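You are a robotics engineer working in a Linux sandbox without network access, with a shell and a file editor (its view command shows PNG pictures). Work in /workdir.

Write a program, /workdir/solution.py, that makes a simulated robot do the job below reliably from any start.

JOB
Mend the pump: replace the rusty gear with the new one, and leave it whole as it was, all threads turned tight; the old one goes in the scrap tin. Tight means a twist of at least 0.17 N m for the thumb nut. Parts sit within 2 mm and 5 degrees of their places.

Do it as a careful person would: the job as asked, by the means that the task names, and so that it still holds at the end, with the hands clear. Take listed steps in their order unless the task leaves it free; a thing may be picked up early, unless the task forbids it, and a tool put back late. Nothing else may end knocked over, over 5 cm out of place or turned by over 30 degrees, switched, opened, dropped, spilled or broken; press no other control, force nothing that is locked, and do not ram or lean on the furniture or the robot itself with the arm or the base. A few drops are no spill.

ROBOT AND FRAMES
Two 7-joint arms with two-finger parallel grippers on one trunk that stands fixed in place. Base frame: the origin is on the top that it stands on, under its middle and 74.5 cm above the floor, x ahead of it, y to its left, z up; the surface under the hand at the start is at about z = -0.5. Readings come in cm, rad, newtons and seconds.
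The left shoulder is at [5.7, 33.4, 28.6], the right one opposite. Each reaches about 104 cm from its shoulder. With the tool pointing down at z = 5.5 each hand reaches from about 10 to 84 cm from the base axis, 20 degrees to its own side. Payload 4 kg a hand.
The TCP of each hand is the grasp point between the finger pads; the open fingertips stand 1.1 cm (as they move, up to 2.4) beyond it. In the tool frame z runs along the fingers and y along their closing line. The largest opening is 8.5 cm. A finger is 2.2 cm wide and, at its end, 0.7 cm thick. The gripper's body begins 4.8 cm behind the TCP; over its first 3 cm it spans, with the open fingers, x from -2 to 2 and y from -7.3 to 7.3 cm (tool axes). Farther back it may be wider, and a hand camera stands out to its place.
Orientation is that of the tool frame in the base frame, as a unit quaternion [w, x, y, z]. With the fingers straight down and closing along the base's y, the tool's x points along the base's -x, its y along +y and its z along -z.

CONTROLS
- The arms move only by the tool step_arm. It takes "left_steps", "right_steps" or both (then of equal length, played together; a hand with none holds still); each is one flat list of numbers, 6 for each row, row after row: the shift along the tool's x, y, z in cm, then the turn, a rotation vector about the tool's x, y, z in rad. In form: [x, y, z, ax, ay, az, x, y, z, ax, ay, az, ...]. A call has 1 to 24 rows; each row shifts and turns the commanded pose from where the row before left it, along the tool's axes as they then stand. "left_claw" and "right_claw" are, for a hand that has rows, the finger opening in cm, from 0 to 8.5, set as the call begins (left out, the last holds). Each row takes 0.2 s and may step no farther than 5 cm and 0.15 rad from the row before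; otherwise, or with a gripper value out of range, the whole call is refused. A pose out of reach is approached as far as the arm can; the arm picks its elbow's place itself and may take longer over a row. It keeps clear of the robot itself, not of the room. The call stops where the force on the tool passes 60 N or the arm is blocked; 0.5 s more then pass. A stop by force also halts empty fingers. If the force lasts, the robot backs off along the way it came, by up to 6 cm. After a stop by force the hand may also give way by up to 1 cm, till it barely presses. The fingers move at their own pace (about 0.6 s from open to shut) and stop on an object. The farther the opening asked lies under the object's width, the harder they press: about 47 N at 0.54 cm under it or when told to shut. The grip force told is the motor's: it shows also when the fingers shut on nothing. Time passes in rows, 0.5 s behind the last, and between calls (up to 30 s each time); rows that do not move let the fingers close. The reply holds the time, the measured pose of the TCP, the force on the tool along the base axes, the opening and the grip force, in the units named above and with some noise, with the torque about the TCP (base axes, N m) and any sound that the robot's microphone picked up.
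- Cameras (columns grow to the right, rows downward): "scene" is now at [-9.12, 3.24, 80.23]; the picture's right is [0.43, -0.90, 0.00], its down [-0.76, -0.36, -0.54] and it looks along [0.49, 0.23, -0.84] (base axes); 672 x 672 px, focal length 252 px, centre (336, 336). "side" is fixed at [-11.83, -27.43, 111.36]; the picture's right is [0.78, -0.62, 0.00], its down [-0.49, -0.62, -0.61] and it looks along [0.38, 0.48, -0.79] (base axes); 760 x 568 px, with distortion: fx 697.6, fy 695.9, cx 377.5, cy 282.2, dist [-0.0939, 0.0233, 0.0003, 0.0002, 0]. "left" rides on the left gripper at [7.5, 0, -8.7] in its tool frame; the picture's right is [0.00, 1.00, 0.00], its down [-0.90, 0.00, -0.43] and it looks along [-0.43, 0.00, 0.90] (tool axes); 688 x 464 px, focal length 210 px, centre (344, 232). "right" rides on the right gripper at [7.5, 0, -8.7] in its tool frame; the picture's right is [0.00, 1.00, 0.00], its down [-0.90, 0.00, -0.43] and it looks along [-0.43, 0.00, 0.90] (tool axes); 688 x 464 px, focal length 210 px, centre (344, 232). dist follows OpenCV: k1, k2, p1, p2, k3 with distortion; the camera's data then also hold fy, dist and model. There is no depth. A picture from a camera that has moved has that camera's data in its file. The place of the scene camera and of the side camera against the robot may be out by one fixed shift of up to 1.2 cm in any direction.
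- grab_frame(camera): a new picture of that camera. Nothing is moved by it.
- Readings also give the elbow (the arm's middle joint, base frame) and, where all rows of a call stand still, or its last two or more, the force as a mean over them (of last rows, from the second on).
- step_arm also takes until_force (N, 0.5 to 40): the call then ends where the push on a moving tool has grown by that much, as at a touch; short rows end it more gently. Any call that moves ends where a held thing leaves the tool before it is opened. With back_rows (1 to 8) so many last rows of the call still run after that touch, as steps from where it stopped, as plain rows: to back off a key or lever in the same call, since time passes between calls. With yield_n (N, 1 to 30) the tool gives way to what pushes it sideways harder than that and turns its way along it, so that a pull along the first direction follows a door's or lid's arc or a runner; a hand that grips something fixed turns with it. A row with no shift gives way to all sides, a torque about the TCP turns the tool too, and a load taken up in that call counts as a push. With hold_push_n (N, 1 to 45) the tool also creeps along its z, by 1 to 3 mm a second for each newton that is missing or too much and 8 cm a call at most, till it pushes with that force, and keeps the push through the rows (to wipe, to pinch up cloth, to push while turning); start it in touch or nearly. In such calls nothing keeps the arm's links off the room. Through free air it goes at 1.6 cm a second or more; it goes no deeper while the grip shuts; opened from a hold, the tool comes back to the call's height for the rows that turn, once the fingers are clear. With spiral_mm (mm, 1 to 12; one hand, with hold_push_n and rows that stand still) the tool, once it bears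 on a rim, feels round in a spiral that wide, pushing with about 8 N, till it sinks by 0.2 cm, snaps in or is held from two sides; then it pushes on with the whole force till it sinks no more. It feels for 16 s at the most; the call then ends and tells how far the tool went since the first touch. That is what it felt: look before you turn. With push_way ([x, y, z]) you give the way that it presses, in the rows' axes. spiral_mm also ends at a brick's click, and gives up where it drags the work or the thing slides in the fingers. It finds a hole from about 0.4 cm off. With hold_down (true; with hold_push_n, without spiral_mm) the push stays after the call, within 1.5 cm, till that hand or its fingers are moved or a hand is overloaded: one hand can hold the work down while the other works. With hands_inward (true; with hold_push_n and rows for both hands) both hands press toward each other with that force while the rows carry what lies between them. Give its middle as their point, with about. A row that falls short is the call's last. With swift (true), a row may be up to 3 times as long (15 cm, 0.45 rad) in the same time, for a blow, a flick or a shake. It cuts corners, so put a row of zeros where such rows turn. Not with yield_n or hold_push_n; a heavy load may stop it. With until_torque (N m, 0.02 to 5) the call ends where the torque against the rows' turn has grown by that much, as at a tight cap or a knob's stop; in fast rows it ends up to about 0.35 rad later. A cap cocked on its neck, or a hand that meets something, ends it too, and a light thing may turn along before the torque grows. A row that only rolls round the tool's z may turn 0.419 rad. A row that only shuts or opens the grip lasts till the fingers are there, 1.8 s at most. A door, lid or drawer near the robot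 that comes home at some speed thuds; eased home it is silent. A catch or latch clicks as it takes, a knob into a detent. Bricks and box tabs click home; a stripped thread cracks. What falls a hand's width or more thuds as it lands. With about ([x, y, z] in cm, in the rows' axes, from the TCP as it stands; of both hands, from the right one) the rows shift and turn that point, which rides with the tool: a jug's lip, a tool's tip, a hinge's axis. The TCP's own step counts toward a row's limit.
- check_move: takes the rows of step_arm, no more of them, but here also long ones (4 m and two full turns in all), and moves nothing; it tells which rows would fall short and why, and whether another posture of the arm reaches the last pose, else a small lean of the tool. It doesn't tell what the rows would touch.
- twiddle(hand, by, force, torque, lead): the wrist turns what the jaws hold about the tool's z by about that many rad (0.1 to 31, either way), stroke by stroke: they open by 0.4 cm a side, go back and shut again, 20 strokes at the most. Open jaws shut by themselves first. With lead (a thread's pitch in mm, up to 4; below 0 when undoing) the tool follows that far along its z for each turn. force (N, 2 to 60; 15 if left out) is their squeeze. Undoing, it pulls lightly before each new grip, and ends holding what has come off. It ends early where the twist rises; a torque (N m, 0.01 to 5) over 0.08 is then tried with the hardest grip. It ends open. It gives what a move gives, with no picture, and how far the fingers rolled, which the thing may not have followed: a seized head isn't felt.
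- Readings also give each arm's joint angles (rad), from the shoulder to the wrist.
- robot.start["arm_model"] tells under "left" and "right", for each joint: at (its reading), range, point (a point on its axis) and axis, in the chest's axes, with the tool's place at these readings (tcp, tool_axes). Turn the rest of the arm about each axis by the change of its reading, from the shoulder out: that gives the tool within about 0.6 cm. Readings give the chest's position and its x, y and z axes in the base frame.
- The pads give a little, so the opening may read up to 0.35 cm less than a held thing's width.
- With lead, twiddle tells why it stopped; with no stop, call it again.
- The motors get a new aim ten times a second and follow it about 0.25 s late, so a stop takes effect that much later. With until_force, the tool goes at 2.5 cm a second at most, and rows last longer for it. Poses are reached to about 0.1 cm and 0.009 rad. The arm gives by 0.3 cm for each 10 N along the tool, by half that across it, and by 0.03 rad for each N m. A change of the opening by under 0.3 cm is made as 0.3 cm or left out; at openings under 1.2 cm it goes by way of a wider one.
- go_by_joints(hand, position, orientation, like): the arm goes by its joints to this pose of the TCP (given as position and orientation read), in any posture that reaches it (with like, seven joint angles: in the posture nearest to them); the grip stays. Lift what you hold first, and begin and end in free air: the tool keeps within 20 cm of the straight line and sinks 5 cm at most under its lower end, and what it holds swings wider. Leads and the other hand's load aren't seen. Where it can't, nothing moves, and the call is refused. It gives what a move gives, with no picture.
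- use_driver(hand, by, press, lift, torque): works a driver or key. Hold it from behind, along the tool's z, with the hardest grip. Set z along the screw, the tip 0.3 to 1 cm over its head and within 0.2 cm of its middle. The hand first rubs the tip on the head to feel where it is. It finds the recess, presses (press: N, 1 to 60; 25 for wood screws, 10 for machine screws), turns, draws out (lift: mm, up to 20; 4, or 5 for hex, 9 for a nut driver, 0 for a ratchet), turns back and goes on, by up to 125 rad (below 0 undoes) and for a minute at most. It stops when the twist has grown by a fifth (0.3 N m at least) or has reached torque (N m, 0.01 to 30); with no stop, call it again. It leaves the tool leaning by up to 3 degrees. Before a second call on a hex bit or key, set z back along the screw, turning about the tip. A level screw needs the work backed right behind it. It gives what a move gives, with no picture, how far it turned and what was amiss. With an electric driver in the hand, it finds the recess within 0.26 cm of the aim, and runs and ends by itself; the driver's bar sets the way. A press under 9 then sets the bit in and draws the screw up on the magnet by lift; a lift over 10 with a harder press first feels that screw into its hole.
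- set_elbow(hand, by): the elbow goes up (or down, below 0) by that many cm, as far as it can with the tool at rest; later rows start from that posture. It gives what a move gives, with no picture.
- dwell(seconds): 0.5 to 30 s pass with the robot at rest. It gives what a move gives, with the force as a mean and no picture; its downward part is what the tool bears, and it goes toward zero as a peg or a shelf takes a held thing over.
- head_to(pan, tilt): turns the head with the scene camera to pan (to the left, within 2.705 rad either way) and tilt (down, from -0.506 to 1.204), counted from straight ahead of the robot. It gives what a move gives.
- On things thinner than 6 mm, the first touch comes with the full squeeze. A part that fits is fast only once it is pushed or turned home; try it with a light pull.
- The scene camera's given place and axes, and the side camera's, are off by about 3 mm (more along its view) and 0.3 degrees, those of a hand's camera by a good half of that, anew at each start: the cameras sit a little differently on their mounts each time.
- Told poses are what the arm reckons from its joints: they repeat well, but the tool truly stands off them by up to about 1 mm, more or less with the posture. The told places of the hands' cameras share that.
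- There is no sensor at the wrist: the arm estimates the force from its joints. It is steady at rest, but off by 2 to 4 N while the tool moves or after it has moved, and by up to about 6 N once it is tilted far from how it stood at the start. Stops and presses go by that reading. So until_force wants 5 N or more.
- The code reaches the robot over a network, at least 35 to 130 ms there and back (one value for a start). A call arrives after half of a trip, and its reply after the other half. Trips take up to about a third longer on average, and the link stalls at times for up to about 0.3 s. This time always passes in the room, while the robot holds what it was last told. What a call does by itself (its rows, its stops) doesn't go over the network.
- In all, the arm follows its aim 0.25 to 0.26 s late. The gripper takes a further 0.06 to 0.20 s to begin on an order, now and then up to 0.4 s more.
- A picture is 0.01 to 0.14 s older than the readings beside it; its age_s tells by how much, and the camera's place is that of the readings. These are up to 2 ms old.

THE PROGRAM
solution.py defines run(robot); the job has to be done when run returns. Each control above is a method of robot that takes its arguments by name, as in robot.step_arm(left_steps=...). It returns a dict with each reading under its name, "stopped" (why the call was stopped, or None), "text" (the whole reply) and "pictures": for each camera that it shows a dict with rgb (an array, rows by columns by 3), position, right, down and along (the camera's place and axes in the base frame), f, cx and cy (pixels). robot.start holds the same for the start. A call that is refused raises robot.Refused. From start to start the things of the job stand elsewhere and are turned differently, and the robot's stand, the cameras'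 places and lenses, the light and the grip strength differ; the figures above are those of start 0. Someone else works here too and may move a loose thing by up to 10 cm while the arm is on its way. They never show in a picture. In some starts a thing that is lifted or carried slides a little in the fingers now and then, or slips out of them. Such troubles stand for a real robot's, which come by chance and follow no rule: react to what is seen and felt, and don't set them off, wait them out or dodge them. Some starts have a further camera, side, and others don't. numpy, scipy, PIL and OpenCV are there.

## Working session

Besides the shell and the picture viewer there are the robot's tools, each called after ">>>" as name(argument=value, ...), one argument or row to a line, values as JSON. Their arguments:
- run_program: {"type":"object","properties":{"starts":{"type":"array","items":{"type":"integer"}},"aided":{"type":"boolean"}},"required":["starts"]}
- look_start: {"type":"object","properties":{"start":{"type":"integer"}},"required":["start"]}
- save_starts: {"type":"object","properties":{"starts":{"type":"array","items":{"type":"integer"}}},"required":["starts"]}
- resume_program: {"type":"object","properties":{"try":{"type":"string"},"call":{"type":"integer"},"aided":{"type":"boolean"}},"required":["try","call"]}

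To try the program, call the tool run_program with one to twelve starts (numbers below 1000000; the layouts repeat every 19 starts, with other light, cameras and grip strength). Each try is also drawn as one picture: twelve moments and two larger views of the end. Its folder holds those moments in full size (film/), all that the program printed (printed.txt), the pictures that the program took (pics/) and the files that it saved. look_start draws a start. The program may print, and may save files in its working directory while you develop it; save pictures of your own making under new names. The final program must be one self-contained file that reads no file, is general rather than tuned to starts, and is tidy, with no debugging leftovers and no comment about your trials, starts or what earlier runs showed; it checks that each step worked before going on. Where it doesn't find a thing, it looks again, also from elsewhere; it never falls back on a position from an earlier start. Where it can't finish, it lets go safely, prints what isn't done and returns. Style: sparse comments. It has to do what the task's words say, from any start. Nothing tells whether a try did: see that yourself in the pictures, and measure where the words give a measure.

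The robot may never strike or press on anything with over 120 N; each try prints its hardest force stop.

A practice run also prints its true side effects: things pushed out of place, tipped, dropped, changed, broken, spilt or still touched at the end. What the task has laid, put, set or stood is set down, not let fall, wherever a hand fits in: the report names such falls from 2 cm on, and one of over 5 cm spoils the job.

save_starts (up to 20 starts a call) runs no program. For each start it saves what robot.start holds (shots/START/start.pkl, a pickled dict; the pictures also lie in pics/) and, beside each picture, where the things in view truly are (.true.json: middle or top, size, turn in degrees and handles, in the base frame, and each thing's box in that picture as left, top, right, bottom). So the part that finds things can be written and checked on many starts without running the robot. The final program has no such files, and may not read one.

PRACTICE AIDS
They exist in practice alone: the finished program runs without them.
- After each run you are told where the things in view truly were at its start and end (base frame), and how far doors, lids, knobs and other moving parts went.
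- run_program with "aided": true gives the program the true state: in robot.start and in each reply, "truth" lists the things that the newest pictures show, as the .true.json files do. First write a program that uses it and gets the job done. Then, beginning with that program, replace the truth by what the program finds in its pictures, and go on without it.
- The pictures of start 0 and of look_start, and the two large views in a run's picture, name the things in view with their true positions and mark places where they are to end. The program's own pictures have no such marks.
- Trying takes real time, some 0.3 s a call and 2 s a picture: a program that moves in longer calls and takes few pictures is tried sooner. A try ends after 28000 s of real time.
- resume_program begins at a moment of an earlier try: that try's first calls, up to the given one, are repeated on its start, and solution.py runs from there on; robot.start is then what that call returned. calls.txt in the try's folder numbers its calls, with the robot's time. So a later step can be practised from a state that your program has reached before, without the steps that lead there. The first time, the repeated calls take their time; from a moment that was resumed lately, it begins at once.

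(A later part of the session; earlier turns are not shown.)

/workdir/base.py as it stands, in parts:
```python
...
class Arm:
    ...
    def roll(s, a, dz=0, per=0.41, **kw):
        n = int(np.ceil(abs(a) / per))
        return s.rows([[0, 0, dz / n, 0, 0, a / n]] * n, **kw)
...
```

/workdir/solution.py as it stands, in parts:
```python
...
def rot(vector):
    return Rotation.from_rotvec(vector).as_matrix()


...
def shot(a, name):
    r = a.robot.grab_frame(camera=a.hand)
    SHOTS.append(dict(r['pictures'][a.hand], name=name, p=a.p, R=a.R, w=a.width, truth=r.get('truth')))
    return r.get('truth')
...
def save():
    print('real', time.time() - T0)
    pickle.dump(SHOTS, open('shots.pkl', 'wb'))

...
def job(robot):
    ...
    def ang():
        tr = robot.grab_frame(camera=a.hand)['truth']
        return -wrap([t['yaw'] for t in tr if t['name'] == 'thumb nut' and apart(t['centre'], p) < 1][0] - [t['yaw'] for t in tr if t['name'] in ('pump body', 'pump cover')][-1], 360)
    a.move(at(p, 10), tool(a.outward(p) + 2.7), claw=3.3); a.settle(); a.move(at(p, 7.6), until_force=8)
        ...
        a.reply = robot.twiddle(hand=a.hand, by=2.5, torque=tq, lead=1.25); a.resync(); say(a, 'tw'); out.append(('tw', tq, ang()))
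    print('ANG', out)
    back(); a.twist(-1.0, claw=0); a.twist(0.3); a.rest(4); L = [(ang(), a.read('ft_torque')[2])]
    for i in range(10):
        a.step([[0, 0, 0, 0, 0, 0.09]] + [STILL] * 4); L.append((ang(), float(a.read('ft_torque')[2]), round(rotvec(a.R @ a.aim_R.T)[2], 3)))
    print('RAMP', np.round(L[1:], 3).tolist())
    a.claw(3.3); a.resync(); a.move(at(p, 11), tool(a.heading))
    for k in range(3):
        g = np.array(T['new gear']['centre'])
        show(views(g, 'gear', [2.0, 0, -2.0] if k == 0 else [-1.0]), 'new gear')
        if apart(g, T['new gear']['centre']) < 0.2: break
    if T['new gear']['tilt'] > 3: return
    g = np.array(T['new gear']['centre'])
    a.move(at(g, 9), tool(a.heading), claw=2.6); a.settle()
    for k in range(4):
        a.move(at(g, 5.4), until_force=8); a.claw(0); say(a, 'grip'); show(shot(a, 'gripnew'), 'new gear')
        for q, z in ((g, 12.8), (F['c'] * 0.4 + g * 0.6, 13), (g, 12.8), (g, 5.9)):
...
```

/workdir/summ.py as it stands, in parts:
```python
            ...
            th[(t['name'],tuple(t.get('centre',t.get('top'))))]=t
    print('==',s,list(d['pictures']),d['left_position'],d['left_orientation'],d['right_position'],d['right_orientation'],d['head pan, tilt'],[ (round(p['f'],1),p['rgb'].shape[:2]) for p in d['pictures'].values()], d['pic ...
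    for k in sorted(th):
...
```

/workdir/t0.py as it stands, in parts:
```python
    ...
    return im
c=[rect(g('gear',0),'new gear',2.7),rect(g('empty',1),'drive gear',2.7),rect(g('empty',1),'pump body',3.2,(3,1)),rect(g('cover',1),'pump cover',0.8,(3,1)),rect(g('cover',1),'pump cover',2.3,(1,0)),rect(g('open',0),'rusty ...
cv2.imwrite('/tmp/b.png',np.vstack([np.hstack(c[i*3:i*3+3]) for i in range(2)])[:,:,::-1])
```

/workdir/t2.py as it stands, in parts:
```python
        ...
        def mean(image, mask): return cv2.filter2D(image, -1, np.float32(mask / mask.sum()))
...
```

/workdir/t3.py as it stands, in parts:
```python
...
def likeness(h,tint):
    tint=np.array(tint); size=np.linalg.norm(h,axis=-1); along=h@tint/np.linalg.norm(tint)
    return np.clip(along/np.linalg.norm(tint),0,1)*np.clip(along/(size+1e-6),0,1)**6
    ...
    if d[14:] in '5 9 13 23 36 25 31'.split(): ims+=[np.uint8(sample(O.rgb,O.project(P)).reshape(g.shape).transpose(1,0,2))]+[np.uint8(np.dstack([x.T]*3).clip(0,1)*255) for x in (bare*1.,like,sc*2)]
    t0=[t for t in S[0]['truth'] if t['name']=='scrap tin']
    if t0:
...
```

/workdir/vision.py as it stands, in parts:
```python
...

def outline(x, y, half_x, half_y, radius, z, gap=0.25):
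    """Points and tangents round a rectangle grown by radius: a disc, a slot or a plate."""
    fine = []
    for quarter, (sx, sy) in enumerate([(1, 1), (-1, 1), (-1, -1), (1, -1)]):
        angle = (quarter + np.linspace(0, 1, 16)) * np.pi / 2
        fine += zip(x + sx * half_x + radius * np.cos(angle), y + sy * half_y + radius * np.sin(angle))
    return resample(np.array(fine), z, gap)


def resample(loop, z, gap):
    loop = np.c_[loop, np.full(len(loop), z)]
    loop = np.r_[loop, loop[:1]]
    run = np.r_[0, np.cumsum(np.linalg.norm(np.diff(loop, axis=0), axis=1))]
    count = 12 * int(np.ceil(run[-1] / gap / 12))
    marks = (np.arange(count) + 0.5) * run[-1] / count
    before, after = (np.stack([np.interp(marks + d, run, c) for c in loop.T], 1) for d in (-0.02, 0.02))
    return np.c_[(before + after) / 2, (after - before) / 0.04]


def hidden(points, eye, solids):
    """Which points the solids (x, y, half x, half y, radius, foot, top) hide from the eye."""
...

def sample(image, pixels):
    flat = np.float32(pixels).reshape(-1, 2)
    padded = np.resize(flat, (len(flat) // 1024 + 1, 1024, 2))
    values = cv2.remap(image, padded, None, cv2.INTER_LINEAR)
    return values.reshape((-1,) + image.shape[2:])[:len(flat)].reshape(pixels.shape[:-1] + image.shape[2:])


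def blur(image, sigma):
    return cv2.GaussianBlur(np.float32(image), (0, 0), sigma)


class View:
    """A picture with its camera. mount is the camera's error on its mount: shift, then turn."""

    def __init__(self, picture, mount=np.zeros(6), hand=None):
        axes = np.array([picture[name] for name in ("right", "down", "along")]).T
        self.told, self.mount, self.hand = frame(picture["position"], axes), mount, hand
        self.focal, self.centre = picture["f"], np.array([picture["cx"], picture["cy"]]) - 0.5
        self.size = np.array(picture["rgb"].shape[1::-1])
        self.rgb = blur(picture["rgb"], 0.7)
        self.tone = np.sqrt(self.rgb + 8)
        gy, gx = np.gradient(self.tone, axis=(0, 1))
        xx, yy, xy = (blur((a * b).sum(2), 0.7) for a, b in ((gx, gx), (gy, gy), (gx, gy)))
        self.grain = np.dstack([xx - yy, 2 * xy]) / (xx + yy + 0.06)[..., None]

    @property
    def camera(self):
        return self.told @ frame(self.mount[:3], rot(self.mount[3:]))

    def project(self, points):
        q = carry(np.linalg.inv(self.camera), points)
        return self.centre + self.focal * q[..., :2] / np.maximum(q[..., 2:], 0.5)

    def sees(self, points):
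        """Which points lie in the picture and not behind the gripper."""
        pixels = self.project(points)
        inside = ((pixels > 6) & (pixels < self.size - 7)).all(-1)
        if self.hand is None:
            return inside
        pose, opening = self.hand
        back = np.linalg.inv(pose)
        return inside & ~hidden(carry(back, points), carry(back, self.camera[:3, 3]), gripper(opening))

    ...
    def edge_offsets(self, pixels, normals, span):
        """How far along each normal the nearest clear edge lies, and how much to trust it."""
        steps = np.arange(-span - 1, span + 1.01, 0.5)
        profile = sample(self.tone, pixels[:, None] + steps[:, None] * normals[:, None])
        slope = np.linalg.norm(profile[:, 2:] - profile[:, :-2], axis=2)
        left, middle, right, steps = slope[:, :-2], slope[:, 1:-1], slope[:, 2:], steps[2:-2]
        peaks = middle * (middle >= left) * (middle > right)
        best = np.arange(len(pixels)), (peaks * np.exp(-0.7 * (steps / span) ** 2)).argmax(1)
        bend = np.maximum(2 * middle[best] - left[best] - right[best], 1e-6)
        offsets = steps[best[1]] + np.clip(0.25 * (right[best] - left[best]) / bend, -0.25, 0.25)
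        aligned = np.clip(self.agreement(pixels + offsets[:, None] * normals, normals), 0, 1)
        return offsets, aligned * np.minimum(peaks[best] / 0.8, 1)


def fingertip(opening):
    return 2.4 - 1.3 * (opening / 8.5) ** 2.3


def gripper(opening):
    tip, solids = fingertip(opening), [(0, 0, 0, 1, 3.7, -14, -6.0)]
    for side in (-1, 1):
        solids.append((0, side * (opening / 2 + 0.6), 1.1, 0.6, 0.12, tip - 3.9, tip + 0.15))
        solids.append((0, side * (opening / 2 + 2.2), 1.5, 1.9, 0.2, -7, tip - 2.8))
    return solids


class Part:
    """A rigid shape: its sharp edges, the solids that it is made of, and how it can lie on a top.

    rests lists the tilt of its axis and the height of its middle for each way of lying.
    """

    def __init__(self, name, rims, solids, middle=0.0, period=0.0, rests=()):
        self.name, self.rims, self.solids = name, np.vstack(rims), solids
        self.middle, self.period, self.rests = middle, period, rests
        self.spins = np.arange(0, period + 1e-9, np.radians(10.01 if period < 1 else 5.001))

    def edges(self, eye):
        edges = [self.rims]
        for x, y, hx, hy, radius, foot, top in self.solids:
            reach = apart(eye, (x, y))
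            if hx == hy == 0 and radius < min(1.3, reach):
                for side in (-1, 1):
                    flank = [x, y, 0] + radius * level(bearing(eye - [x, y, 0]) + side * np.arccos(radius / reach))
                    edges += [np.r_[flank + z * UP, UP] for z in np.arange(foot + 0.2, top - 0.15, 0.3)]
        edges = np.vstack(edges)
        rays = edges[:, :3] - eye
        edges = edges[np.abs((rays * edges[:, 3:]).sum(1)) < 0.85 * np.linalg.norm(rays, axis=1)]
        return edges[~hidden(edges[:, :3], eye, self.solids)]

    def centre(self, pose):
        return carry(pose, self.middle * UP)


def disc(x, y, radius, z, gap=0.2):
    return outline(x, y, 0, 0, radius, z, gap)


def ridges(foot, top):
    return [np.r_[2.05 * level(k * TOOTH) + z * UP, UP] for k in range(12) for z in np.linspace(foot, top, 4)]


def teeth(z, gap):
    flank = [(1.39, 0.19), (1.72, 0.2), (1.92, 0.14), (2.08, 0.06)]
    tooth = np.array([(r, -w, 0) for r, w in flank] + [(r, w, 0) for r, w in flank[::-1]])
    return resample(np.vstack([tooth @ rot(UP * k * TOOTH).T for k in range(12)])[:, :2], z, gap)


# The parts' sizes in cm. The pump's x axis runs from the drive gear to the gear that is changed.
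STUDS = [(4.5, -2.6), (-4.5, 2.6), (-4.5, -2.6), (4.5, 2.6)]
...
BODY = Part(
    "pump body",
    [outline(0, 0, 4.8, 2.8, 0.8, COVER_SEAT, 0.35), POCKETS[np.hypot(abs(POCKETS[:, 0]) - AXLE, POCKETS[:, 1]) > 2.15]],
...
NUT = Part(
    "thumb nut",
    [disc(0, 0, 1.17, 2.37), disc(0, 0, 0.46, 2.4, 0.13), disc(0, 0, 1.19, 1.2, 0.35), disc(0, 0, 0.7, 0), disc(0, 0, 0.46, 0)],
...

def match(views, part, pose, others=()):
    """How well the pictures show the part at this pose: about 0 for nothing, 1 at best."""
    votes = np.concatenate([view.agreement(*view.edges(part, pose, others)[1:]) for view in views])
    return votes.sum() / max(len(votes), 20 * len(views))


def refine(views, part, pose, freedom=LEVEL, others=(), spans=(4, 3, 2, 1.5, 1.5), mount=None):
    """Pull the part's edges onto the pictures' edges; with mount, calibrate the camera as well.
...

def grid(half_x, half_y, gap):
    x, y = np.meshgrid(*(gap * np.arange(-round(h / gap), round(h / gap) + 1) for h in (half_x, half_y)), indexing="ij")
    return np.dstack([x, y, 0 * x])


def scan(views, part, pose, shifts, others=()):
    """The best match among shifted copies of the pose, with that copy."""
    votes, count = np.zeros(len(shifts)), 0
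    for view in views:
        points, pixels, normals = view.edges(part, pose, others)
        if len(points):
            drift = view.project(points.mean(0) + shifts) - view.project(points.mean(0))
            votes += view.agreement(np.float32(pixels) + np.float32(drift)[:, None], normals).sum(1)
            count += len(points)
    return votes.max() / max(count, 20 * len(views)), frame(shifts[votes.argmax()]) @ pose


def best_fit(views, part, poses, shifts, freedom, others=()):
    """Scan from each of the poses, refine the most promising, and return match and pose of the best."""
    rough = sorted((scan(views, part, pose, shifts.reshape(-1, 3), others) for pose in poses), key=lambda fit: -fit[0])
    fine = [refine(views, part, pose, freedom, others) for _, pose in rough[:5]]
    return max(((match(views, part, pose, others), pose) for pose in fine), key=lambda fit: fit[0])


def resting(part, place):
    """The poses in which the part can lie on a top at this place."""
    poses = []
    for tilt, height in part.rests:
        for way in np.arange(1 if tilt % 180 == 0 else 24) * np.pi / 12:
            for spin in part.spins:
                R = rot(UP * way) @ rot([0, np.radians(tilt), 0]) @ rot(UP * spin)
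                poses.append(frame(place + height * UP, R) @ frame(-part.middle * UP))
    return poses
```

```bash
cd /workdir && cat > motion.py <<'E'
"""Mends the gear pump: nuts and cover off, rusty gear into the tin, new gear in, cover and nuts back on."""

import copy
from dataclasses import dataclass

import cv2
import numpy as np
from numpy.linalg import inv, norm
from scipy.spatial.transform import Rotation

UP = np.array([0.0, 0.0, 1.0])
STILL = [0.0] * 6
SHORT = "out of reach"


class Trouble(Exception):
    """The job cannot go on."""


class Mishap(Trouble):
    """A step went wrong, and another attempt may put it right."""


# Geometry


def wrap(angle, period=2 * np.pi):
    return (angle + period / 2) % period - period / 2


def rot(vector):
    return Rotation.from_rotvec(vector).as_matrix()


def rotvec(matrix):
    return Rotation.from_matrix(matrix).as_rotvec()


def level(angle):
    return np.array([np.cos(angle), np.sin(angle), 0.0])


def bearing(vector):
    return float(np.arctan2(vector[1], vector[0]))


def apart(a, b):
    return norm(np.asarray(a)[..., :2] - np.asarray(b)[..., :2], axis=-1)


def swing(axis):
    """The rotation vector that tips the vertical onto axis."""
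    return level(bearing(axis) + np.pi / 2) * np.arctan2(norm(axis[:2]), axis[2])


def frame(p, R=np.eye(3)):
    pose = np.eye(4)
    pose[:3, :3], pose[:3, 3] = R, p
    return pose


def spun(pose, angle):
    return pose @ frame(0, rot(UP * angle))


def raised(pose, height):
    return frame(height * UP) @ pose


def carry(pose, points):
    return np.asarray(points, float) @ pose[:3, :3].T + pose[:3, 3]


def grid(half_x, half_y, gap):
    ticks = [gap * np.arange(-round(half / gap), round(half / gap) + 1) for half in (half_x, half_y)]
    x, y = np.meshgrid(*ticks, indexing="ij")
    return np.dstack([x, y, 0 * x])


def tool(heading, lean=(0, 0, 0)):
    """Fingers down, the camera on the side of heading, then tipped by lean."""
    return rot(lean) @ rot(UP * heading) @ np.diag([1.0, -1.0, -1.0])


def slanted(heading, slant):
    """The tool tipped about its closing line; a positive slant lifts the camera."""
    return tool(heading, -slant * level(heading + np.pi / 2))


def heading_and_lean(pose):
    lean = swing(-pose[:3, 2])
    return bearing(rot(-lean) @ pose[:3, 0]), lean


# Moving


class Arm:
    """One arm, moved by poses in the base frame. aim is the pose last commanded."""

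    def __init__(self, robot, hand):
        self.robot, self.hand, self.reply = robot, hand, robot.start
        self.shoulder = np.add(robot.start["chest position"], robot.start["arm_model"][hand]["point"][1])
        self.aim = self.pose

    def read(self, name):
        return np.array(self.reply[f"{self.hand}_{name}"])

    @property
    def p(self):
        return self.read("position")

    @property
    def pose(self):
        return frame(self.p, Rotation.from_quat(np.roll(self.read("orientation"), -1)).as_matrix())

    @property
    def width(self):
        return float(self.read("gripper_width"))

    def outward(self, p):
        return bearing(p - self.shoulder)

    def wrist(self, pose):
        """Roughly the last joint's angle, which cannot pass half a turn."""
        return wrap(heading_and_lean(pose)[0] - self.outward(pose[:3, 3]))

    def upright(self, p, wrist=None):
        return frame(p, tool(self.outward(p) + (self.wrist(self.aim) if wrist is None else wrist)))

    def step(self, rows, claw=None, **options):
        """Play the rows and return why they ended early, if they did."""
        if claw is not None:
            options[f"{self.hand}_claw"] = float(claw)
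        rows = np.reshape(rows, (-1, 6)).astype(float)
        for first in range(0, len(rows), 24):
            options[f"{self.hand}_steps"] = rows[first:first + 24].ravel().tolist()
            self.reply = self.robot.step_arm(**options)
            if self.reply["stopped"] or SHORT in self.reply["text"]:
                self.aim = self.pose
                return self.reply["stopped"] or SHORT
            for row in rows[first:first + 24]:
                self.aim = self.aim @ frame(row[:3], rot(row[3:]))
        return None

    def rows(self, poses, pace=4.0, turn_pace=0.145):
        rows = []
        for start, end in zip([self.aim] + poses, poses):
            (heading, lean), (_, last_lean) = heading_and_lean(start), heading_and_lean(end)
            turn = self.wrist(end) - self.wrist(start) + wrap(self.outward(end[:3, 3]) - self.outward(start[:3, 3]))
            shift, before = end[:3, 3] - start[:3, 3], start[:3, :3]
            count = int(max(norm(shift) / pace, (abs(turn) + norm(last_lean - lean)) / turn_pace)) + 1
            for share in np.arange(1, count + 1) / count:
                after = tool(heading + share * turn, lean + share * (last_lean - lean))
                rows.append(np.r_[before.T @ shift / count, rotvec(before.T @ after)].round(7))
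                before = after
        return rows

    def reaches(self, poses):
        rows = np.ravel(self.rows(poses, 20, 0.5)[:24]).tolist()
        return "every row is in reach" in self.robot.check_move(**{f"{self.hand}_steps": rows})["text"]

    def move(self, pose, pace=4.0, **options):
        return self.step(self.rows([pose], pace), **options)

    def twist(self, angle, advance=0.0, pace=0.4, **options):
        """Roll about the fingers; a positive angle tightens a thread and lowers the wrist's angle."""
        count = int(abs(angle) / pace) + 1
        return self.step([[0, 0, advance / count, 0, 0, angle / count]] * count, **options)

    def claw(self, opening):
        self.step([STILL], claw=opening)

    def rest(self, count):
        self.step([STILL] * count)

    def settle(self, pose):
        """With nothing pressing on the hand: take out what is left between it and the pose."""
        self.rest(1)
        for _ in range(3):
            error = inv(pose) @ self.pose
            if norm(error[:3, 3]) < 0.05 and norm(rotvec(error[:3, :3])) < 0.008:
                break
            self.aim = self.pose
            self.step(self.rows([pose]) + [STILL] * 2)

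    def lift_elbow(self):
        """Rolling lets the elbow sag sideways, which costs the wrist its range."""
        sideways = (self.read("elbow") - self.shoulder) @ level(self.outward(self.p) + np.pi / 2)
        if abs(sideways) > 8:
            self.reply = self.robot.set_elbow(hand=self.hand, by=20)
E
python - <<'E'
s=open('/workdir/vision.py').read()
a=s.index('def outline'); s='\n\n# Shapes\n\n\n'+s[a:]
s=s.replace('np.linalg.inv','inv').replace('np.linalg.norm','norm')
def cut(name,end):
    global s
    a=s.index(name); b=s.index(end,a+5); t=s[a:b]; s=s[:a]+s[b:]; return t
seeing=cut('def sample','def fingertip')
cut('def grid','def scan')
cut('def resting','    return poses'); s=s.replace('\n\n    return poses\n','')
cut('class Part','def disc')
cut('# The parts','LEVEL = ')
consts=cut('LEVEL = ','def match')
parts='''class Part:
    """A rigid shape: its sharp edges and the solids that it is made of.

    middle is its centre's height on its axis, and period the turn after which it looks the same.
    rests holds the tilt in degrees and the centre's height for each way that it can lie on a top.
    grips holds where on its axis it is taken and how wide it is there: standing, then lying.
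    sure is the match at which it counts as seen.
    """

    def __init__(self, rims, solids, middle=0.0, period=0.0, rests=(), grips=(), sure=0.6):
        self.rims, self.solids, self.middle, self.period = np.vstack(rims), solids, middle, period
        self.rests, self.grips, self.sure = rests, grips, sure
        self.half = self.rims[:, :2].max(0)
        self.spins = np.linspace(0, period, int(period * self.half[0] / 0.4) + 1, endpoint=False)

    def centre(self, pose):
        return carry(pose, self.middle * UP)

    def edges(self, eye):
        edges = [self.rims]
        for x, y, half_x, half_y, radius, foot, top in self.solids:
            reach = apart(eye, (x, y))
            if half_x == half_y == 0 and radius < min(1.3, reach):
                for side in (-1, 1):
                    flank = [x, y, 0] + radius * level(bearing(eye - [x, y, 0]) + side * np.arccos(radius / reach))
                    edges += [np.r_[flank + z * UP, UP] for z in np.arange(foot + 0.2, top - 0.15, 0.3)]
        edges = np.vstack(edges)
        rays = edges[:, :3] - eye
        edges = edges[np.abs((rays * edges[:, 3:]).sum(1)) < 0.85 * norm(rays, axis=1)]
        return edges[~hidden(edges[:, :3], eye, self.solids)]

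    def resting(self, place):
        """The poses in which the part can lie on a top at this place."""
        for tilt, height in self.rests:
            for way in np.arange(24 if tilt % 180 else 1) * np.pi / 12:
                pose = frame(place + height * UP, rot(np.radians(tilt) * level(way))) @ frame(-self.middle * UP)
                yield from (spun(pose, spin) for spin in self.spins)


# The parts' sizes in cm. The pump's x axis runs from the drive gear to the gear that is changed.
STUDS = [(4.5, -2.6), (-4.5, 2.6), (-4.5, -2.6), (4.5, 2.6)]
AXLE, TOOTH, PITCH = 1.8, np.pi / 6, 0.125
GEAR_SEAT, COVER_SEAT, NUT_SEAT, THREAD_TOP, BOSS_TOP = 0.5, 3.2, 4.0, 4.8, 5.5
BOARD_HALF = (36, 14)
POCKETS = np.vstack([disc(x, 0, 2.18, 3.15) for x in (-AXLE, AXLE)])

BODY = Part(
    [outline(0, 0, 4.8, 2.8, 0.8, 3.15, 0.35), POCKETS[apart(abs(POCKETS), (AXLE, 0)) > 2.15]],
    [(0, 0, 4.8, 2.8, 0.8, 0, 3.15)] + [(x, y, 0, 0, 0.38, 3.2, 5.5) for x, y in STUDS],
)
COVER = Part(
    [outline(0, 0, 4.8, 2.8, 0.8, 0.78, 0.35), outline(0, 0, AXLE, 0, 1.2, 2.28, 0.5)]
    + [disc(x, 0, 0.67, 2.3) for x in (-AXLE, AXLE)] + [disc(x, y, 0.47, 0.8, 0.3) for x, y in STUDS],
    [(0, 0, 4.8, 2.8, 0.8, 0, 0.8), (0, 0, AXLE, 0, 1.2, 0.8, 2.3)],
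    middle=0.8, period=np.pi, rests=[(0, 0.8)], grips=[(1.65, 2.4)], sure=0.62,
)
NUT = Part(
    [disc(0, 0, 1.17, 2.37), disc(0, 0, 0.46, 2.4, 0.13), disc(0, 0, 1.19, 1.2, 0.35)]
    + [disc(0, 0, 0.7, 0), disc(0, 0, 0.46, 0)],
    [(0, 0, 0, 0, 1.19, 1.2, 2.37), (0, 0, 0, 0, 0.7, 0, 1.2)],
    middle=1.2, rests=[(0, 1.2), (35, 1.3), (67, 1.1), (90, 1.2), (180, 1.2)], grips=[(1.8, 2.4)], sure=0.62,
)
GEAR = Part(
    [teeth(2.68, 0.2), disc(0, 0, 0.57, 4.67), teeth(1.0, 0.3), disc(0, 0, 0.55, 0), ridges(1.25, 2.45)],
    [(0, 0, 0, 0, 1.95, 1.0, 2.66), (0, 0, 0, 0, 0.6, 2.66, 4.67), (0, 0, 0, 0, 0.6, 0, 1.0)],
    middle=1.85, period=TOOTH, rests=[(0, 1.85), (31, 1.85), (90, 2.03), (128, 2.15), (180, 2.85)],
    grips=[(3.6, 1.2), (1.6, 4.1)], sure=0.45,
)
SUNK_GEAR = Part([teeth(2.68, 0.2), disc(0, 0, 0.57, 4.67)], GEAR.solids[1:2], middle=1.85, period=TOOTH, sure=0.35)
DRIVE_GEAR = Part([teeth(2.68, 0.2)], [(0, 0, 0, 0, 0.6, 2.68, 6.2)], middle=1.85, period=TOOTH, sure=0.25)
TIN = Part([outline(0, 0, 4.8, 3.8, 1.2, 3.0, 0.4)], [], middle=1.5, period=np.pi, rests=[(0, 1.5)], sure=0.65)
TIN_FLOOR = 0.4


# Seeing

# Hues as they differ from the board's wood.
BRASS, STEEL, RUST, RED = (0.06, -0.39), (-0.1, 0.26), (0.28, -0.02), (0.77, 0.17)

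# How far a fit may move a part along and about the axes, and the camera on its mount.
FREE = np.array([1, 1, 1, 0.2, 0.2, 0.2])
LEVEL = FREE * [1, 1, 1, 0, 0, 1]
FLAT = FREE * [1, 1, 0, 0, 0, 1]
ON_AXLE = np.array([0.03, 0.03, 1, 0, 0, 0.2])
IN_FINGERS = np.array([0.1, 0.02, 0.4, 0.005, 0.1, 0.05])
MOUNT = np.array([0.2, 0.2, 0.3, 0.003, 0.003, 0.003])


'''
seeing=seeing.replace('''class View:''','''def likeness(hue, tint):
    """From 0 to 1, how much a hue, counted from the wood's, looks like the tint."""
    along = hue @ tint / norm(tint)
    return np.clip(along / norm(tint), 0, 1) * np.clip(along / (norm(hue, axis=-1) + 1e-6), 0, 1) ** 6


class View:''')
seeing=seeing.replace("mount=np.zeros(6), hand=None):","mount=np.zeros(6), hand=None, opening=None):").replace("self.told, self.mount, self.hand = frame(picture[\"position\"], axes), mount, hand","self.told, self.mount, self.hand, self.opening = frame(picture[\"position\"], axes), mount, hand, opening")
seeing=seeing.replace("        gy, gx","        self.hue = 2 * np.log(self.tone[..., [0, 2]] / self.tone[..., [1]])\n        gy, gx")
seeing=seeing.replace("[..., None]\n\n","[..., None]\n        self.busy = blur(norm(self.grain, axis=2), 3)\n\n")
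seeing=seeing.replace("        pose, opening = self.hand\n        back = inv(pose)","        back = inv(self.hand)").replace("gripper(opening)","gripper(self.opening)")
seeing=seeing.replace("    def project",'''    def from_hand(self):
        """The same picture with the tool frame in place of the base frame."""
        view = copy.copy(self)
        view.told, view.hand = inv(self.hand) @ self.told, np.eye(4)
        return view

    def project''')
s=s.replace('def match',parts+seeing+'def match')
s+='''

def surface(views, points):
    """Hue, busyness and visibility at the points, view by view."""
    pixels = [view.project(points) for view in views]
    hue = np.array([sample(view.hue, at) for view, at in zip(views, pixels)])
    busy = np.array([sample(view.busy, at) for view, at in zip(views, pixels)])
    return hue, busy, np.array([view.sees(points) for view in views])


def peaks(score, ground, spacing, count):
    score = score.copy()
    for _ in range(count):
        best = np.unravel_index(score.argmax(), score.shape)
        yield best
        score[apart(ground, ground[best]) < spacing] = 0


def pump_guesses(view):
    """Poses at which the head camera shows a dark, grey thing in the middle of a pale wooden board."""
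    ground = grid(60, 80, 0.5) + [40, 0, 1.5]
    red, green, blue = cv2.split(sample(view.rgb, view.project(ground)))
    warm = red - blue
    pale = np.minimum(green, 3 * warm + 20)

    def contrast(image, plus, minus):
        return np.maximum(cv2.filter2D(image, -1, np.float32(plus / plus.sum() - minus / minus.sum())), 0)

    angles, scores = np.radians(np.arange(0, 180, 3)), []
    for angle in angles:
        offset = np.abs(grid(42, 42, 0.5) @ rot(UP * angle))[..., :2]
        off_pump, off_board = (offset - COVER.half).max(2), (offset - BOARD_HALF).max(2)
        around = (off_pump > 3) & (off_pump < 9)
        edge = contrast(pale, abs(off_board + 1.5) < 1.5, abs(off_board - 1) < 1)
        scores.append(edge * contrast(warm, around, off_pump < 0) * contrast(red, around, off_pump < 1))
    in_front = (ground[..., 0] > 10) & (norm(ground, axis=2) < 75)
    turn = angles[np.argmax(scores, 0)]
    return [spun(frame(ground[at]), turn[at]) for at in peaks(np.max(scores, 0) * in_front, ground, 8, 2)]
'''
s=s.replace("    return Rotation","    return Rotation").replace("peaks = middle","crests = middle").replace("(peaks * np.exp","(crests * np.exp").replace("peaks[best]","crests[best]")
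open('/workdir/vision.py','w').write(s)
E
cat > job.py <<'E'


# The job

DEPTH = 1.8  # how far beyond the TCP a part is held
PLAY = 1.2  # how much wider than a part the fingers open
CLEAR, CLOSE, SURVEY = 7.6, 10.0, 19.0  # heights over the board: to pass the pump, and to look
SWEEP = 2.8  # the wrist's swing to either side in a stroke
LEAD = SWEEP / np.pi * PITCH  # a nut's travel in a stroke
SLANTS = np.radians([-35, 55])  # within these the hand stays clear of the board


@dataclass(eq=False)
class Thing:
    name: str
    part: Part
    tint: tuple
    seat: np.ndarray = None  # its pose in the pump
    fitted: bool = True
    place: np.ndarray = None  # where it was last known to lie loose


@dataclass(eq=False)
class Load:
    thing: Thing
    width: float
    hold: np.ndarray  # its pose in the tool frame
    look: np.ndarray = None  # that pose as the hand's camera saw it

    @property
    def skew(self):
        """The tool's slant at which the load is upright."""
        return np.arctan2(self.hold[0, 2], -self.hold[2, 2])

    def rims(self, hand):
        return carry(hand @ self.hold, self.thing.part.rims[:, :3])


def hull(opening):
    """Points on the hand in the tool frame: fingertips, knuckles, camera and, last, the wrist."""
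    tip, half = fingertip(opening), opening / 2
    fingers = [(half, tip), (half + 0.8, tip), (half + 1.1, tip - 1.8), (half + 2.3, tip - 3.6), (half + 3.8, tip - 5.2)]
    points = [(x, side * y, z) for x in (-1.1, 0, 1.1) for side in (-1, 1) for y, z in fingers]
    return np.array(points + [(9.5, -3, -7.5), (9.5, 3, -7.5), (-5, 0, -20), (5, 0, -20), (0, 0, -36), (0, 0, -31)])


class Bench:
    """The working arm at the board: finds, takes and lays down loose things."""

    def __init__(self, robot):
        self.robot = robot
        self.arm, self.idle = Arm(robot, "left"), Arm(robot, "right")
        self.mount = np.zeros(6)
        self.board = self.pump = self.wood = self.load = self.kept_free = None
        self.views = []
        self.nuts = [Thing("thumb nut", NUT, BRASS, frame([x, y, NUT_SEAT])) for x, y in STUDS]
        self.cover = Thing("cover", COVER, STEEL, frame(COVER_SEAT * UP))
        self.drive = Thing("drive gear", DRIVE_GEAR, STEEL, frame([-AXLE, 0, GEAR_SEAT]))
        self.old = Thing("rusty gear", GEAR, RUST, frame([AXLE, 0, GEAR_SEAT]))
        self.new = Thing("new gear", GEAR, STEEL, fitted=False)
        self.tin = Thing("scrap tin", TIN, RED, fitted=False)
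        self.things = self.nuts + [self.cover, self.drive, self.old, self.new, self.tin]

    def over(self, p, height):
        return np.r_[p[:2], self.board[2, 3] + height]

    def assembly(self, without=None):
        """The parts that are in the pump or in the hand, with their poses."""
        parts = [(BODY, self.pump)] + [(thing.part, self.pump @ thing.seat) for thing in self.things if thing.fitted]
        if self.load:
            parts.append((self.load.thing.part, self.arm.pose @ self.load.hold))
        return [(part, pose) for part, pose in parts if part is not without]

    def skyline(self, points):
        """How high things may stand over the board at the points; the leaflet leans away beside it."""
        ground = points * [1, 1, 0] + self.board[2, 3] * UP
        hue, busy, seen = surface(self.views, ground)
        bare = (seen & (norm(hue - self.wood, axis=2) / 0.22 + busy / 0.65 < 1)).any(0)
        height = np.where(bare, 0, 2.5)
        for part, pose in self.assembly()[:-1 if self.load else None]:
            local = carry(inv(pose), ground)[:, :2]
            for x, y, half_x, half_y, radius, _, top in part.solids:
                near = norm(np.maximum(abs(local - [x, y]) - [half_x, half_y], 0), axis=1) < radius + 0.4
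                height[near] = np.maximum(height[near], pose[2, 3] + top - self.board[2, 3])
        return np.maximum(height, 2 * (abs(carry(inv(self.board), ground)[:, 1]) - BOARD_HALF[1] - 2))

    def strain(self, p):
        """By how many cm places lie outside the region where the upright hand turns freely."""
        reach = apart(p, self.arm.shoulder)
        sideways = abs(carry(inv(self.board), p)[..., 1])
        limits = [30 - reach, reach - 66, 23 - apart(p, self.idle.shoulder), 20 - apart(p, 0 * UP), sideways - 11]
        return np.maximum(limits, 0).sum(0)

    def free_spot(self, part, near):
        ground = carry(self.board, grid(BOARD_HALF[0], BOARD_HALF[1] - 0.5, 0.25))
        taken = self.skyline(ground.reshape(-1, 3)).reshape(ground.shape[:2]) > 0
        taken |= (abs(carry(inv(self.pump), ground)[..., :2]) < COVER.half + 2).all(2)
        if self.kept_free is not None and part is not COVER:
            taken |= (abs((ground - self.kept_free) @ self.board[:3, :2]) < COVER.half + 1).all(2)
        size = tuple(int(n) for n in 8 * np.maximum(part.half + 1.2, 3) + 1)
        room = cv2.blur(np.float32(~taken), size, borderType=cv2.BORDER_CONSTANT)
        cost = 400 * (1 - room) + apart(ground, near) + 6 * self.strain(ground)
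        return ground[np.unravel_index(cost.argmin(), cost.shape)]

    def choose(self, hands, costs, opening):
        """The cheapest of the hand's poses that the arm reaches, with clearance counted in."""
        hands = np.array(hands)
        points = np.array([carry(hand, hull(opening)) for hand in hands])
        tops = self.board[2, 3] + self.skyline(points.reshape(-1, 3)).reshape(points.shape[:2])
        reach = norm(points[:, -1] - self.arm.shoulder, axis=1)
        wrists = np.array([self.arm.wrist(hand) for hand in hands])
        limits = [reach - 69, 28 - reach, 12 - apart(points, 0 * UP).min(1), 14 - apart(points, self.idle.shoulder).min(1)]
        costs = costs + np.maximum(tops - points[..., 2], 0).sum(1) + 3 * np.maximum(limits, 0).sum(0)
        costs += 0.2 * abs(wrists - self.arm.wrist(self.arm.aim)) + 20 * np.maximum(abs(wrists) - 2.4, 0)
        for _ in range(30):
            hand = hands[costs.argmin()]
            if self.arm.reaches(self.route(hand)):
                return hand
            costs += 10 * np.exp(-((hands - hand)[:, :3, :3] ** 2).sum((1, 2)) / 0.2)
        raise Mishap("no pose for the hand is in reach")

    def check_load(self):
        if self.load and self.arm.width < 0.5 * self.load.width:
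            thing, self.load = self.load.thing, None
            thing.place = self.arm.p
            raise Mishap(f"the {thing.name} slipped out")

    def go(self, hand, **options):
        stop = self.arm.move(hand, **options)
        if stop:
            self.arm.rest(3)
        self.check_load()
        if stop:
            raise Mishap(stop)

    def route(self, hand):
        """Up, across and down to the pose, with the fingers and their load clear of the pump."""
        ends, height = [self.arm.aim, hand], hand[2, 3]
        for end in ends:
            hang = end[2, 3] - self.load.rims(end)[:, 2].min() if self.load else 0
            height = max(height, self.board[2, 3] + CLEAR + max(hang, 2.3) + 3 * norm(end[:2, 2]))
        return [raised(end, max(height - end[2, 3], 0)) for end in ends] + [hand]

    def travel(self, hand, claw=None):
        up, across, down = self.route(hand)
        if up[2, 3] > self.arm.aim[2, 3] + 0.2:
            self.go(up, pace=2)
        self.arm.lift_elbow()
        self.go(across, claw=claw, pace=2.5 if self.load else 4)
        if down[2, 3] < across[2, 3]:
            self.go(down, pace=0.5, until_force=10)

    def snap(self):
        self.arm.rest(1)
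        picture = self.robot.grab_frame(camera=self.arm.hand)["pictures"][self.arm.hand]
        return View(picture, self.mount, self.arm.pose, self.arm.width)

    def circle(self, spot, height=CLOSE, turns=(2.1, 0, -2.1)):
        """Look at a spot from several sides, or from as near as the hand can come."""
        way = np.linspace(spot, self.board[:3, 3], 60)
        centre = way[self.strain(way).argmin()]
        turns, shortfall = np.array(turns), apart(centre, spot)
        if shortfall > 4:
            turns = np.clip(wrap(bearing(spot - centre) - self.arm.outward(centre) + 0.65 * turns), -2.6, 2.6)
        views = []
        for turn in sorted(turns, reverse=bool(self.arm.wrist(self.arm.aim) > turns.mean())):
            heading = self.arm.outward(centre) + turn
            p = self.over(centre - 3 * level(heading), min(height + 0.3 * shortfall, SURVEY + 3))
            try:
                self.travel(self.route(frame(p, tool(heading)))[1], None if self.load else 8.5)
            except Mishap as mishap:
                if str(mishap) != SHORT:
                    raise
            views.append(self.snap())
        self.views = views
        return views

    def known(self, thing, points):
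        """Which points lie on the other things whose places are known."""
        mask = np.zeros(np.shape(points)[:-1], bool)
        for other in self.things:
            if other is thing:
                continue
            if other.fitted and other.part is thing.part:
                mask |= apart(points, (self.pump @ other.seat)[:3, 3]) < other.part.half[1]
            elif other.place is not None and other.part is thing.part:
                mask |= apart(points, other.place) < 1.6 * other.part.half[1]
        return mask

    def candidates(self, thing, views, tried):
        """Spots where the views show something like the thing, the likeliest first."""
        ground = carry(self.board, grid(BOARD_HALF[0] + 10, BOARD_HALF[1] + 12, 0.25) + thing.part.middle * UP)
        hue, busy, seen = surface(views, ground.reshape(-1, 3))
        like, busy = (
            blur(((value * seen).sum(0) / (seen.sum(0) + 0.3)).reshape(ground.shape[:2]), 2.2 * thing.part.half[1])
            for value in (likeness(hue - self.wood, thing.tint), busy)
        )
        score = like ** 2 if thing.part in (COVER, TIN) else (like + 0.1) * busy
        score[(abs(carry(inv(self.board), ground)[..., :2]) > np.subtract(BOARD_HALF, 1)).any(2)] *= 0.25
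        score[(abs(carry(inv(self.pump), ground)[..., :2]) < COVER.half + 1.5).all(2)] *= 0.2
        for other in (self.cover, self.tin):
            if other is not thing and other.place is not None:
                score[apart(ground, other.place) < 7] *= 0.2
        if thing.place is not None:
            score /= 1 + (apart(ground, thing.place) / 14) ** 2
        for spot in tried:
            score[apart(ground, spot) < thing.part.half[1] + 0.5] = 0
        score[self.known(thing, ground)] = 0
        return [ground[at] for at in peaks(score, ground, 2 * thing.part.half[1], 3)]

    def tinted(self, thing, views, centre):
        """Whether what lies at the centre has the thing's colour rather than another's."""
        hue, _, seen = surface(views, centre + grid(1, 1, 0.2).reshape(-1, 3) * 0.6 * thing.part.half[1])
        share = {tint: (likeness(hue - self.wood, tint) * seen).sum() for tint in (BRASS, STEEL, RUST, thing.tint)}
        return share[thing.tint] > 0.4 * max(share.values())

    def recognise(self, thing, views, spot, lifts=(0,)):
        """The thing's match and pose near the spot, if it lies on a top at one of the heights."""
        part = thing.part
        reach = 1.2 + 0.3 * part.half[0]
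        shifts = grid(reach, reach, 0.2)[:, :, None] + np.outer(lifts, UP)
        others = self.assembly()[-1:] if self.load else ()
        freedom = FLAT if part is TIN else FREE
        score, pose = best_fit(views, part, part.resting(self.over(spot, 0)), shifts, freedom, others)
        centre, tip = part.centre(pose), swing(pose[:3, 2] * np.sign(pose[2, 2]))
        if norm(tip) * part.half[0] < 0.28:
            pose = refine(views, part, frame(centre, rot(-tip)) @ frame(-centre) @ pose, freedom * (LEVEL > 0), others)
        return score * (self.tinted(thing, views, centre) and not self.known(thing, centre)), pose

    def sightings(self, thing):
        """Ever wider searches for the thing, each giving a match and a pose."""
        tried = []
        stations = [(carry(self.board, [along, 0, 0]), SURVEY) for along in (0, 20, -20)]
        if thing.place is not None:
            stations = [(thing.place, CLOSE), (thing.place, SURVEY)] + stations
        for station, height in stations:
            views, looks = self.circle(station, height), []
            if height == CLOSE:
                yield self.recognise(thing, views, station)
                looks.append((views, station))
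            for spot in self.candidates(thing, views, tried):
                looks.append((self.circle(spot), spot))
                yield self.recognise(thing, *looks[-1])
                tried.append(spot)
            for self.views, spot in looks:
                yield self.recognise(thing, self.views, spot, np.arange(-1.5, 5.6, 0.5))

    def find(self, thing):
        best = 0, None
        for count, sighting in enumerate(self.sightings(thing)):
            best = max(best, sighting, key=lambda fit: fit[0])
            if best[0] > thing.part.sure * (1 if count < 7 else 0.8):
                thing.place = thing.part.centre(best[1])
                return best[1]
        raise Trouble(f"the {thing.name} is nowhere to be seen")

    def plan_grip(self, part, pose):
        """A pose for the hand, along the part's axis or else skewed about the closing line, and the width."""
        height, width = part.grips[0 if pose[2, 2] > 0.5 else -1]
        lowest = carry(pose, part.rims[:, :3])[:, 2].min()
        spins = [0, np.pi] if part is COVER else bearing(pose[2]) + np.arange(24) * np.pi / 12
        hands, costs = [], []
        for spin in spins:
            for skew in np.radians(np.arange(-145, 146, 5)):
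                R = pose[:3, :3] @ slanted(spin, skew)
                slant = np.arctan2(R[2, 0], -R[2, 2])
                if abs(slant - np.clip(slant, *SLANTS)) > 0.05 or abs(R[2, 1]) > 0.45:
                    continue
                hand = frame(carry(pose, (height + 0.7 * abs(np.sin(skew))) * UP) - DEPTH * R[:, 2], R)
                lift = max(0, lowest + 0.2 - carry(hand, hull(width))[:, 2].min())
                hands.append(raised(hand, lift))
                left_over = abs(skew - np.clip(skew, *SLANTS))
                costs.append(60 * left_over + 6 * (skew != 0) + 2 * abs(skew) + 8 * abs(R[2, 1]) + 5 * lift - slant)
        if not hands:
            raise Mishap("there is no way to grip it")
        return self.choose(hands, costs, width + PLAY), width

    def pick(self, thing, pose):
        hand, width = self.plan_grip(thing.part, pose)
        above = hand @ frame(-4.5 * UP)
        self.travel(above, width + PLAY)
        self.arm.settle(above)
        part, view = SUNK_GEAR if thing.fitted and thing.part is GEAR else thing.part, self.snap()
        seen = refine([view], part, pose, 0.1 * FLAT, spans=(3, 2, 1.5))
        if match([view], part, seen) < 0.45 * part.sure:
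            raise Mishap(f"the {thing.name} is no longer where it was")
        self.go(frame(part.centre(seen) - part.centre(pose)) @ hand, pace=0.5, until_force=8)
        hold = inv(hand) @ pose
        self.squeeze(thing, width)
        self.take_up(thing, width, hold)

    def squeeze(self, thing, width):
        self.arm.claw(0)
        if self.arm.width > width + 0.2:
            self.arm.rest(3)
        if abs(self.arm.width - width) > 0.45:
            self.arm.claw(width + PLAY)
            raise Mishap(f"the fingers missed the {thing.name}")

    def take_up(self, thing, width, hold):
        """Note how the gripped thing lies in the fingers, and lift it clear."""
        look = refine([self.snap().from_hand()], thing.part, hold, IN_FINGERS)
        start = self.arm.aim
        if self.arm.move(raised(start, 3.8 if thing.fitted else 1), pace=0.5, until_force=15) and self.arm.width > width / 2:
            self.arm.move(start, pace=0.3, until_force=25)
            self.arm.claw(width + PLAY)
            raise Mishap(f"the {thing.name} does not lift")
        self.load, thing.fitted, thing.place = Load(thing, width, hold, look), False, None
        self.check_load()
        self.arm.aim = self.arm.pose

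    def check_hold(self):
        """Follow a load that has slid in the fingers. Returns the picture, or None if it isn't recognised."""
        view, load = self.snap(), self.load
        self.check_load()
        part, views = load.thing.part, [view.from_hand()]
        swings = [frame(DEPTH * UP, rot([0, angle, 0])) @ frame(-DEPTH * UP) for angle in np.arange(-4, 5) * 0.12]
        shifts = grid(0.4, 0, 0.2) + np.outer(np.arange(-0.2, 0.9, 0.2), UP)
        score, look = best_fit(views, part, [turn @ load.look for turn in swings], shifts, IN_FINGERS)
        if score > 1.15 * match(views, part, load.look) + 0.05:
            load.hold, load.look = look @ inv(load.look) @ load.hold, look
        return view if score > 0.4 * part.sure else None

    def lower(self, hand, margin=0.8):
        """Go down till the load meets something; returns how far above the pose that is."""
        quick = self.arm.rows([raised(hand, margin)], 0.45)
        slow = [np.r_[-0.15 * hand[2, :3], 0, 0, 0]] * int((margin + 1.0) / 0.15)
        stop = self.arm.step(quick + slow, until_force=6)
        self.check_load()
        if stop == SHORT:
            raise Mishap(stop)
        return self.arm.p[2] - hand[2, 3]

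    def release(self):
        load, self.load = self.load, None
        load.thing.place = load.thing.part.centre(self.arm.pose @ load.hold)
        self.arm.claw(load.width + PLAY)
        self.arm.rest(1)
        self.arm.move(self.arm.aim @ frame(-3 * UP), pace=1)
        self.arm.aim = self.arm.pose

    def hand_over(self, spot, R):
        """The hand's pose, turned by R, at which the load rests on the spot."""
        centre = self.load.thing.part.centre(frame(0, R) @ self.load.hold)
        return frame(spot - [*centre[:2], self.load.rims(frame(0, R))[:, 2].min()], R)

    def put_aside(self, thing):
        """Stand the load on a free spot of the board, as nearly upright as the grip allows."""
        spot, slant = self.free_spot(thing.part, self.arm.p), np.clip(self.load.skew, *SLANTS)
        headings = np.arange(24) * np.pi / 12
        if thing is self.cover:
            headings = [heading_and_lean(self.board @ inv(self.load.hold))[0]]
        hand = self.choose([self.hand_over(spot, slanted(h, slant)) for h in headings], 0, self.load.width + PLAY)
        self.travel(raised(hand, 3))
        self.check_hold()
        hand = self.hand_over(spot, slanted(heading_and_lean(hand)[0], np.clip(self.load.skew, *SLANTS)))
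        self.go(raised(hand, 2), pace=0.5, until_force=8)
        if self.lower(hand) > 0.8:
            raise Mishap("something is in the way")
        self.release()


class Job(Bench):
    def park(self):
        """Draw the idle hand in and swing it away, but no farther from the board's line than need be."""
        arm = self.idle
        arm.move(raised(arm.aim, max(35 - arm.p[2], 0)))
        swings = arm.outward(arm.p) + np.sign(arm.shoulder[1]) * np.arange(0, 1.8, 0.1)
        places = np.array([arm.shoulder + 29 * level(angle) + 8 * UP for angle in np.clip(swings, -1.3, 1.3)])
        sideways = abs(carry(inv(self.board), places)[:, 1])
        arm.move(arm.upright(places[0]))
        for place in places[sideways <= max(24, sideways[0])][::-4][::-1]:
            arm.move(arm.upright(place))

    def spot_pump(self, guess):
        """Look down on the guessed pose; true if the cover is there."""
        self.board = guess
        self.arm, self.idle = sorted((self.arm, self.idle), key=lambda arm: abs(apart(arm.shoulder, guess[:3, 3]) - 47))
        self.park()
        above = self.arm.upright(self.over(guess[:3, 3], SURVEY + 2), np.clip(self.arm.wrist(self.arm.aim), -2.4, 2.4))
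        self.arm.move(raised(above, max(self.arm.p[2] - above[2, 3], 0)))
        self.arm.move(above)
        poses = [spun(raised(guess, z), angle) for z in np.arange(1.2, 4.3, 0.75) for angle in np.arange(-3, 4) * 0.05]
        score, cover = best_fit([self.snap()], COVER, poses, grid(4, 4, 0.25), LEVEL)
        self.board = self.pump = cover @ inv(self.cover.seat)
        return score > 0.38

    def find_pump(self):
        pan, tilt = self.robot.start["head pan, tilt"]
        for way in (pan, 0.0, 0.7, -0.7):
            self.robot.head_to(pan=way, tilt=tilt)
            view = View(self.robot.grab_frame(camera="scene")["pictures"]["scene"])
            if any(self.spot_pump(guess) for guess in pump_guesses(view)):
                return self.measure_pump()
        raise Trouble("the pump is nowhere to be seen")

    def measure_pump(self):
        """Calibrate the hand's camera on the cover, tell the rusty end, and take the height by touch."""
        views = self.circle(self.pump[:3, 3], CLOSE + 0.3, (2.36, 0.8, -0.8, -2.36))
        for spans in ((6, 5, 4, 3), (2, 1.5, 1.5)):
            cover = refine(views, COVER, self.pump @ self.cover.seat, LEVEL, self.assembly(COVER), spans, self.mount)
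            self.pump = cover @ inv(self.cover.seat)
        hue, _, seen = surface(views, carry(self.pump, outline(0, 0, 9, 9, 1, 0)[:, :3]))
        self.wood = np.median(hue[seen], 0)
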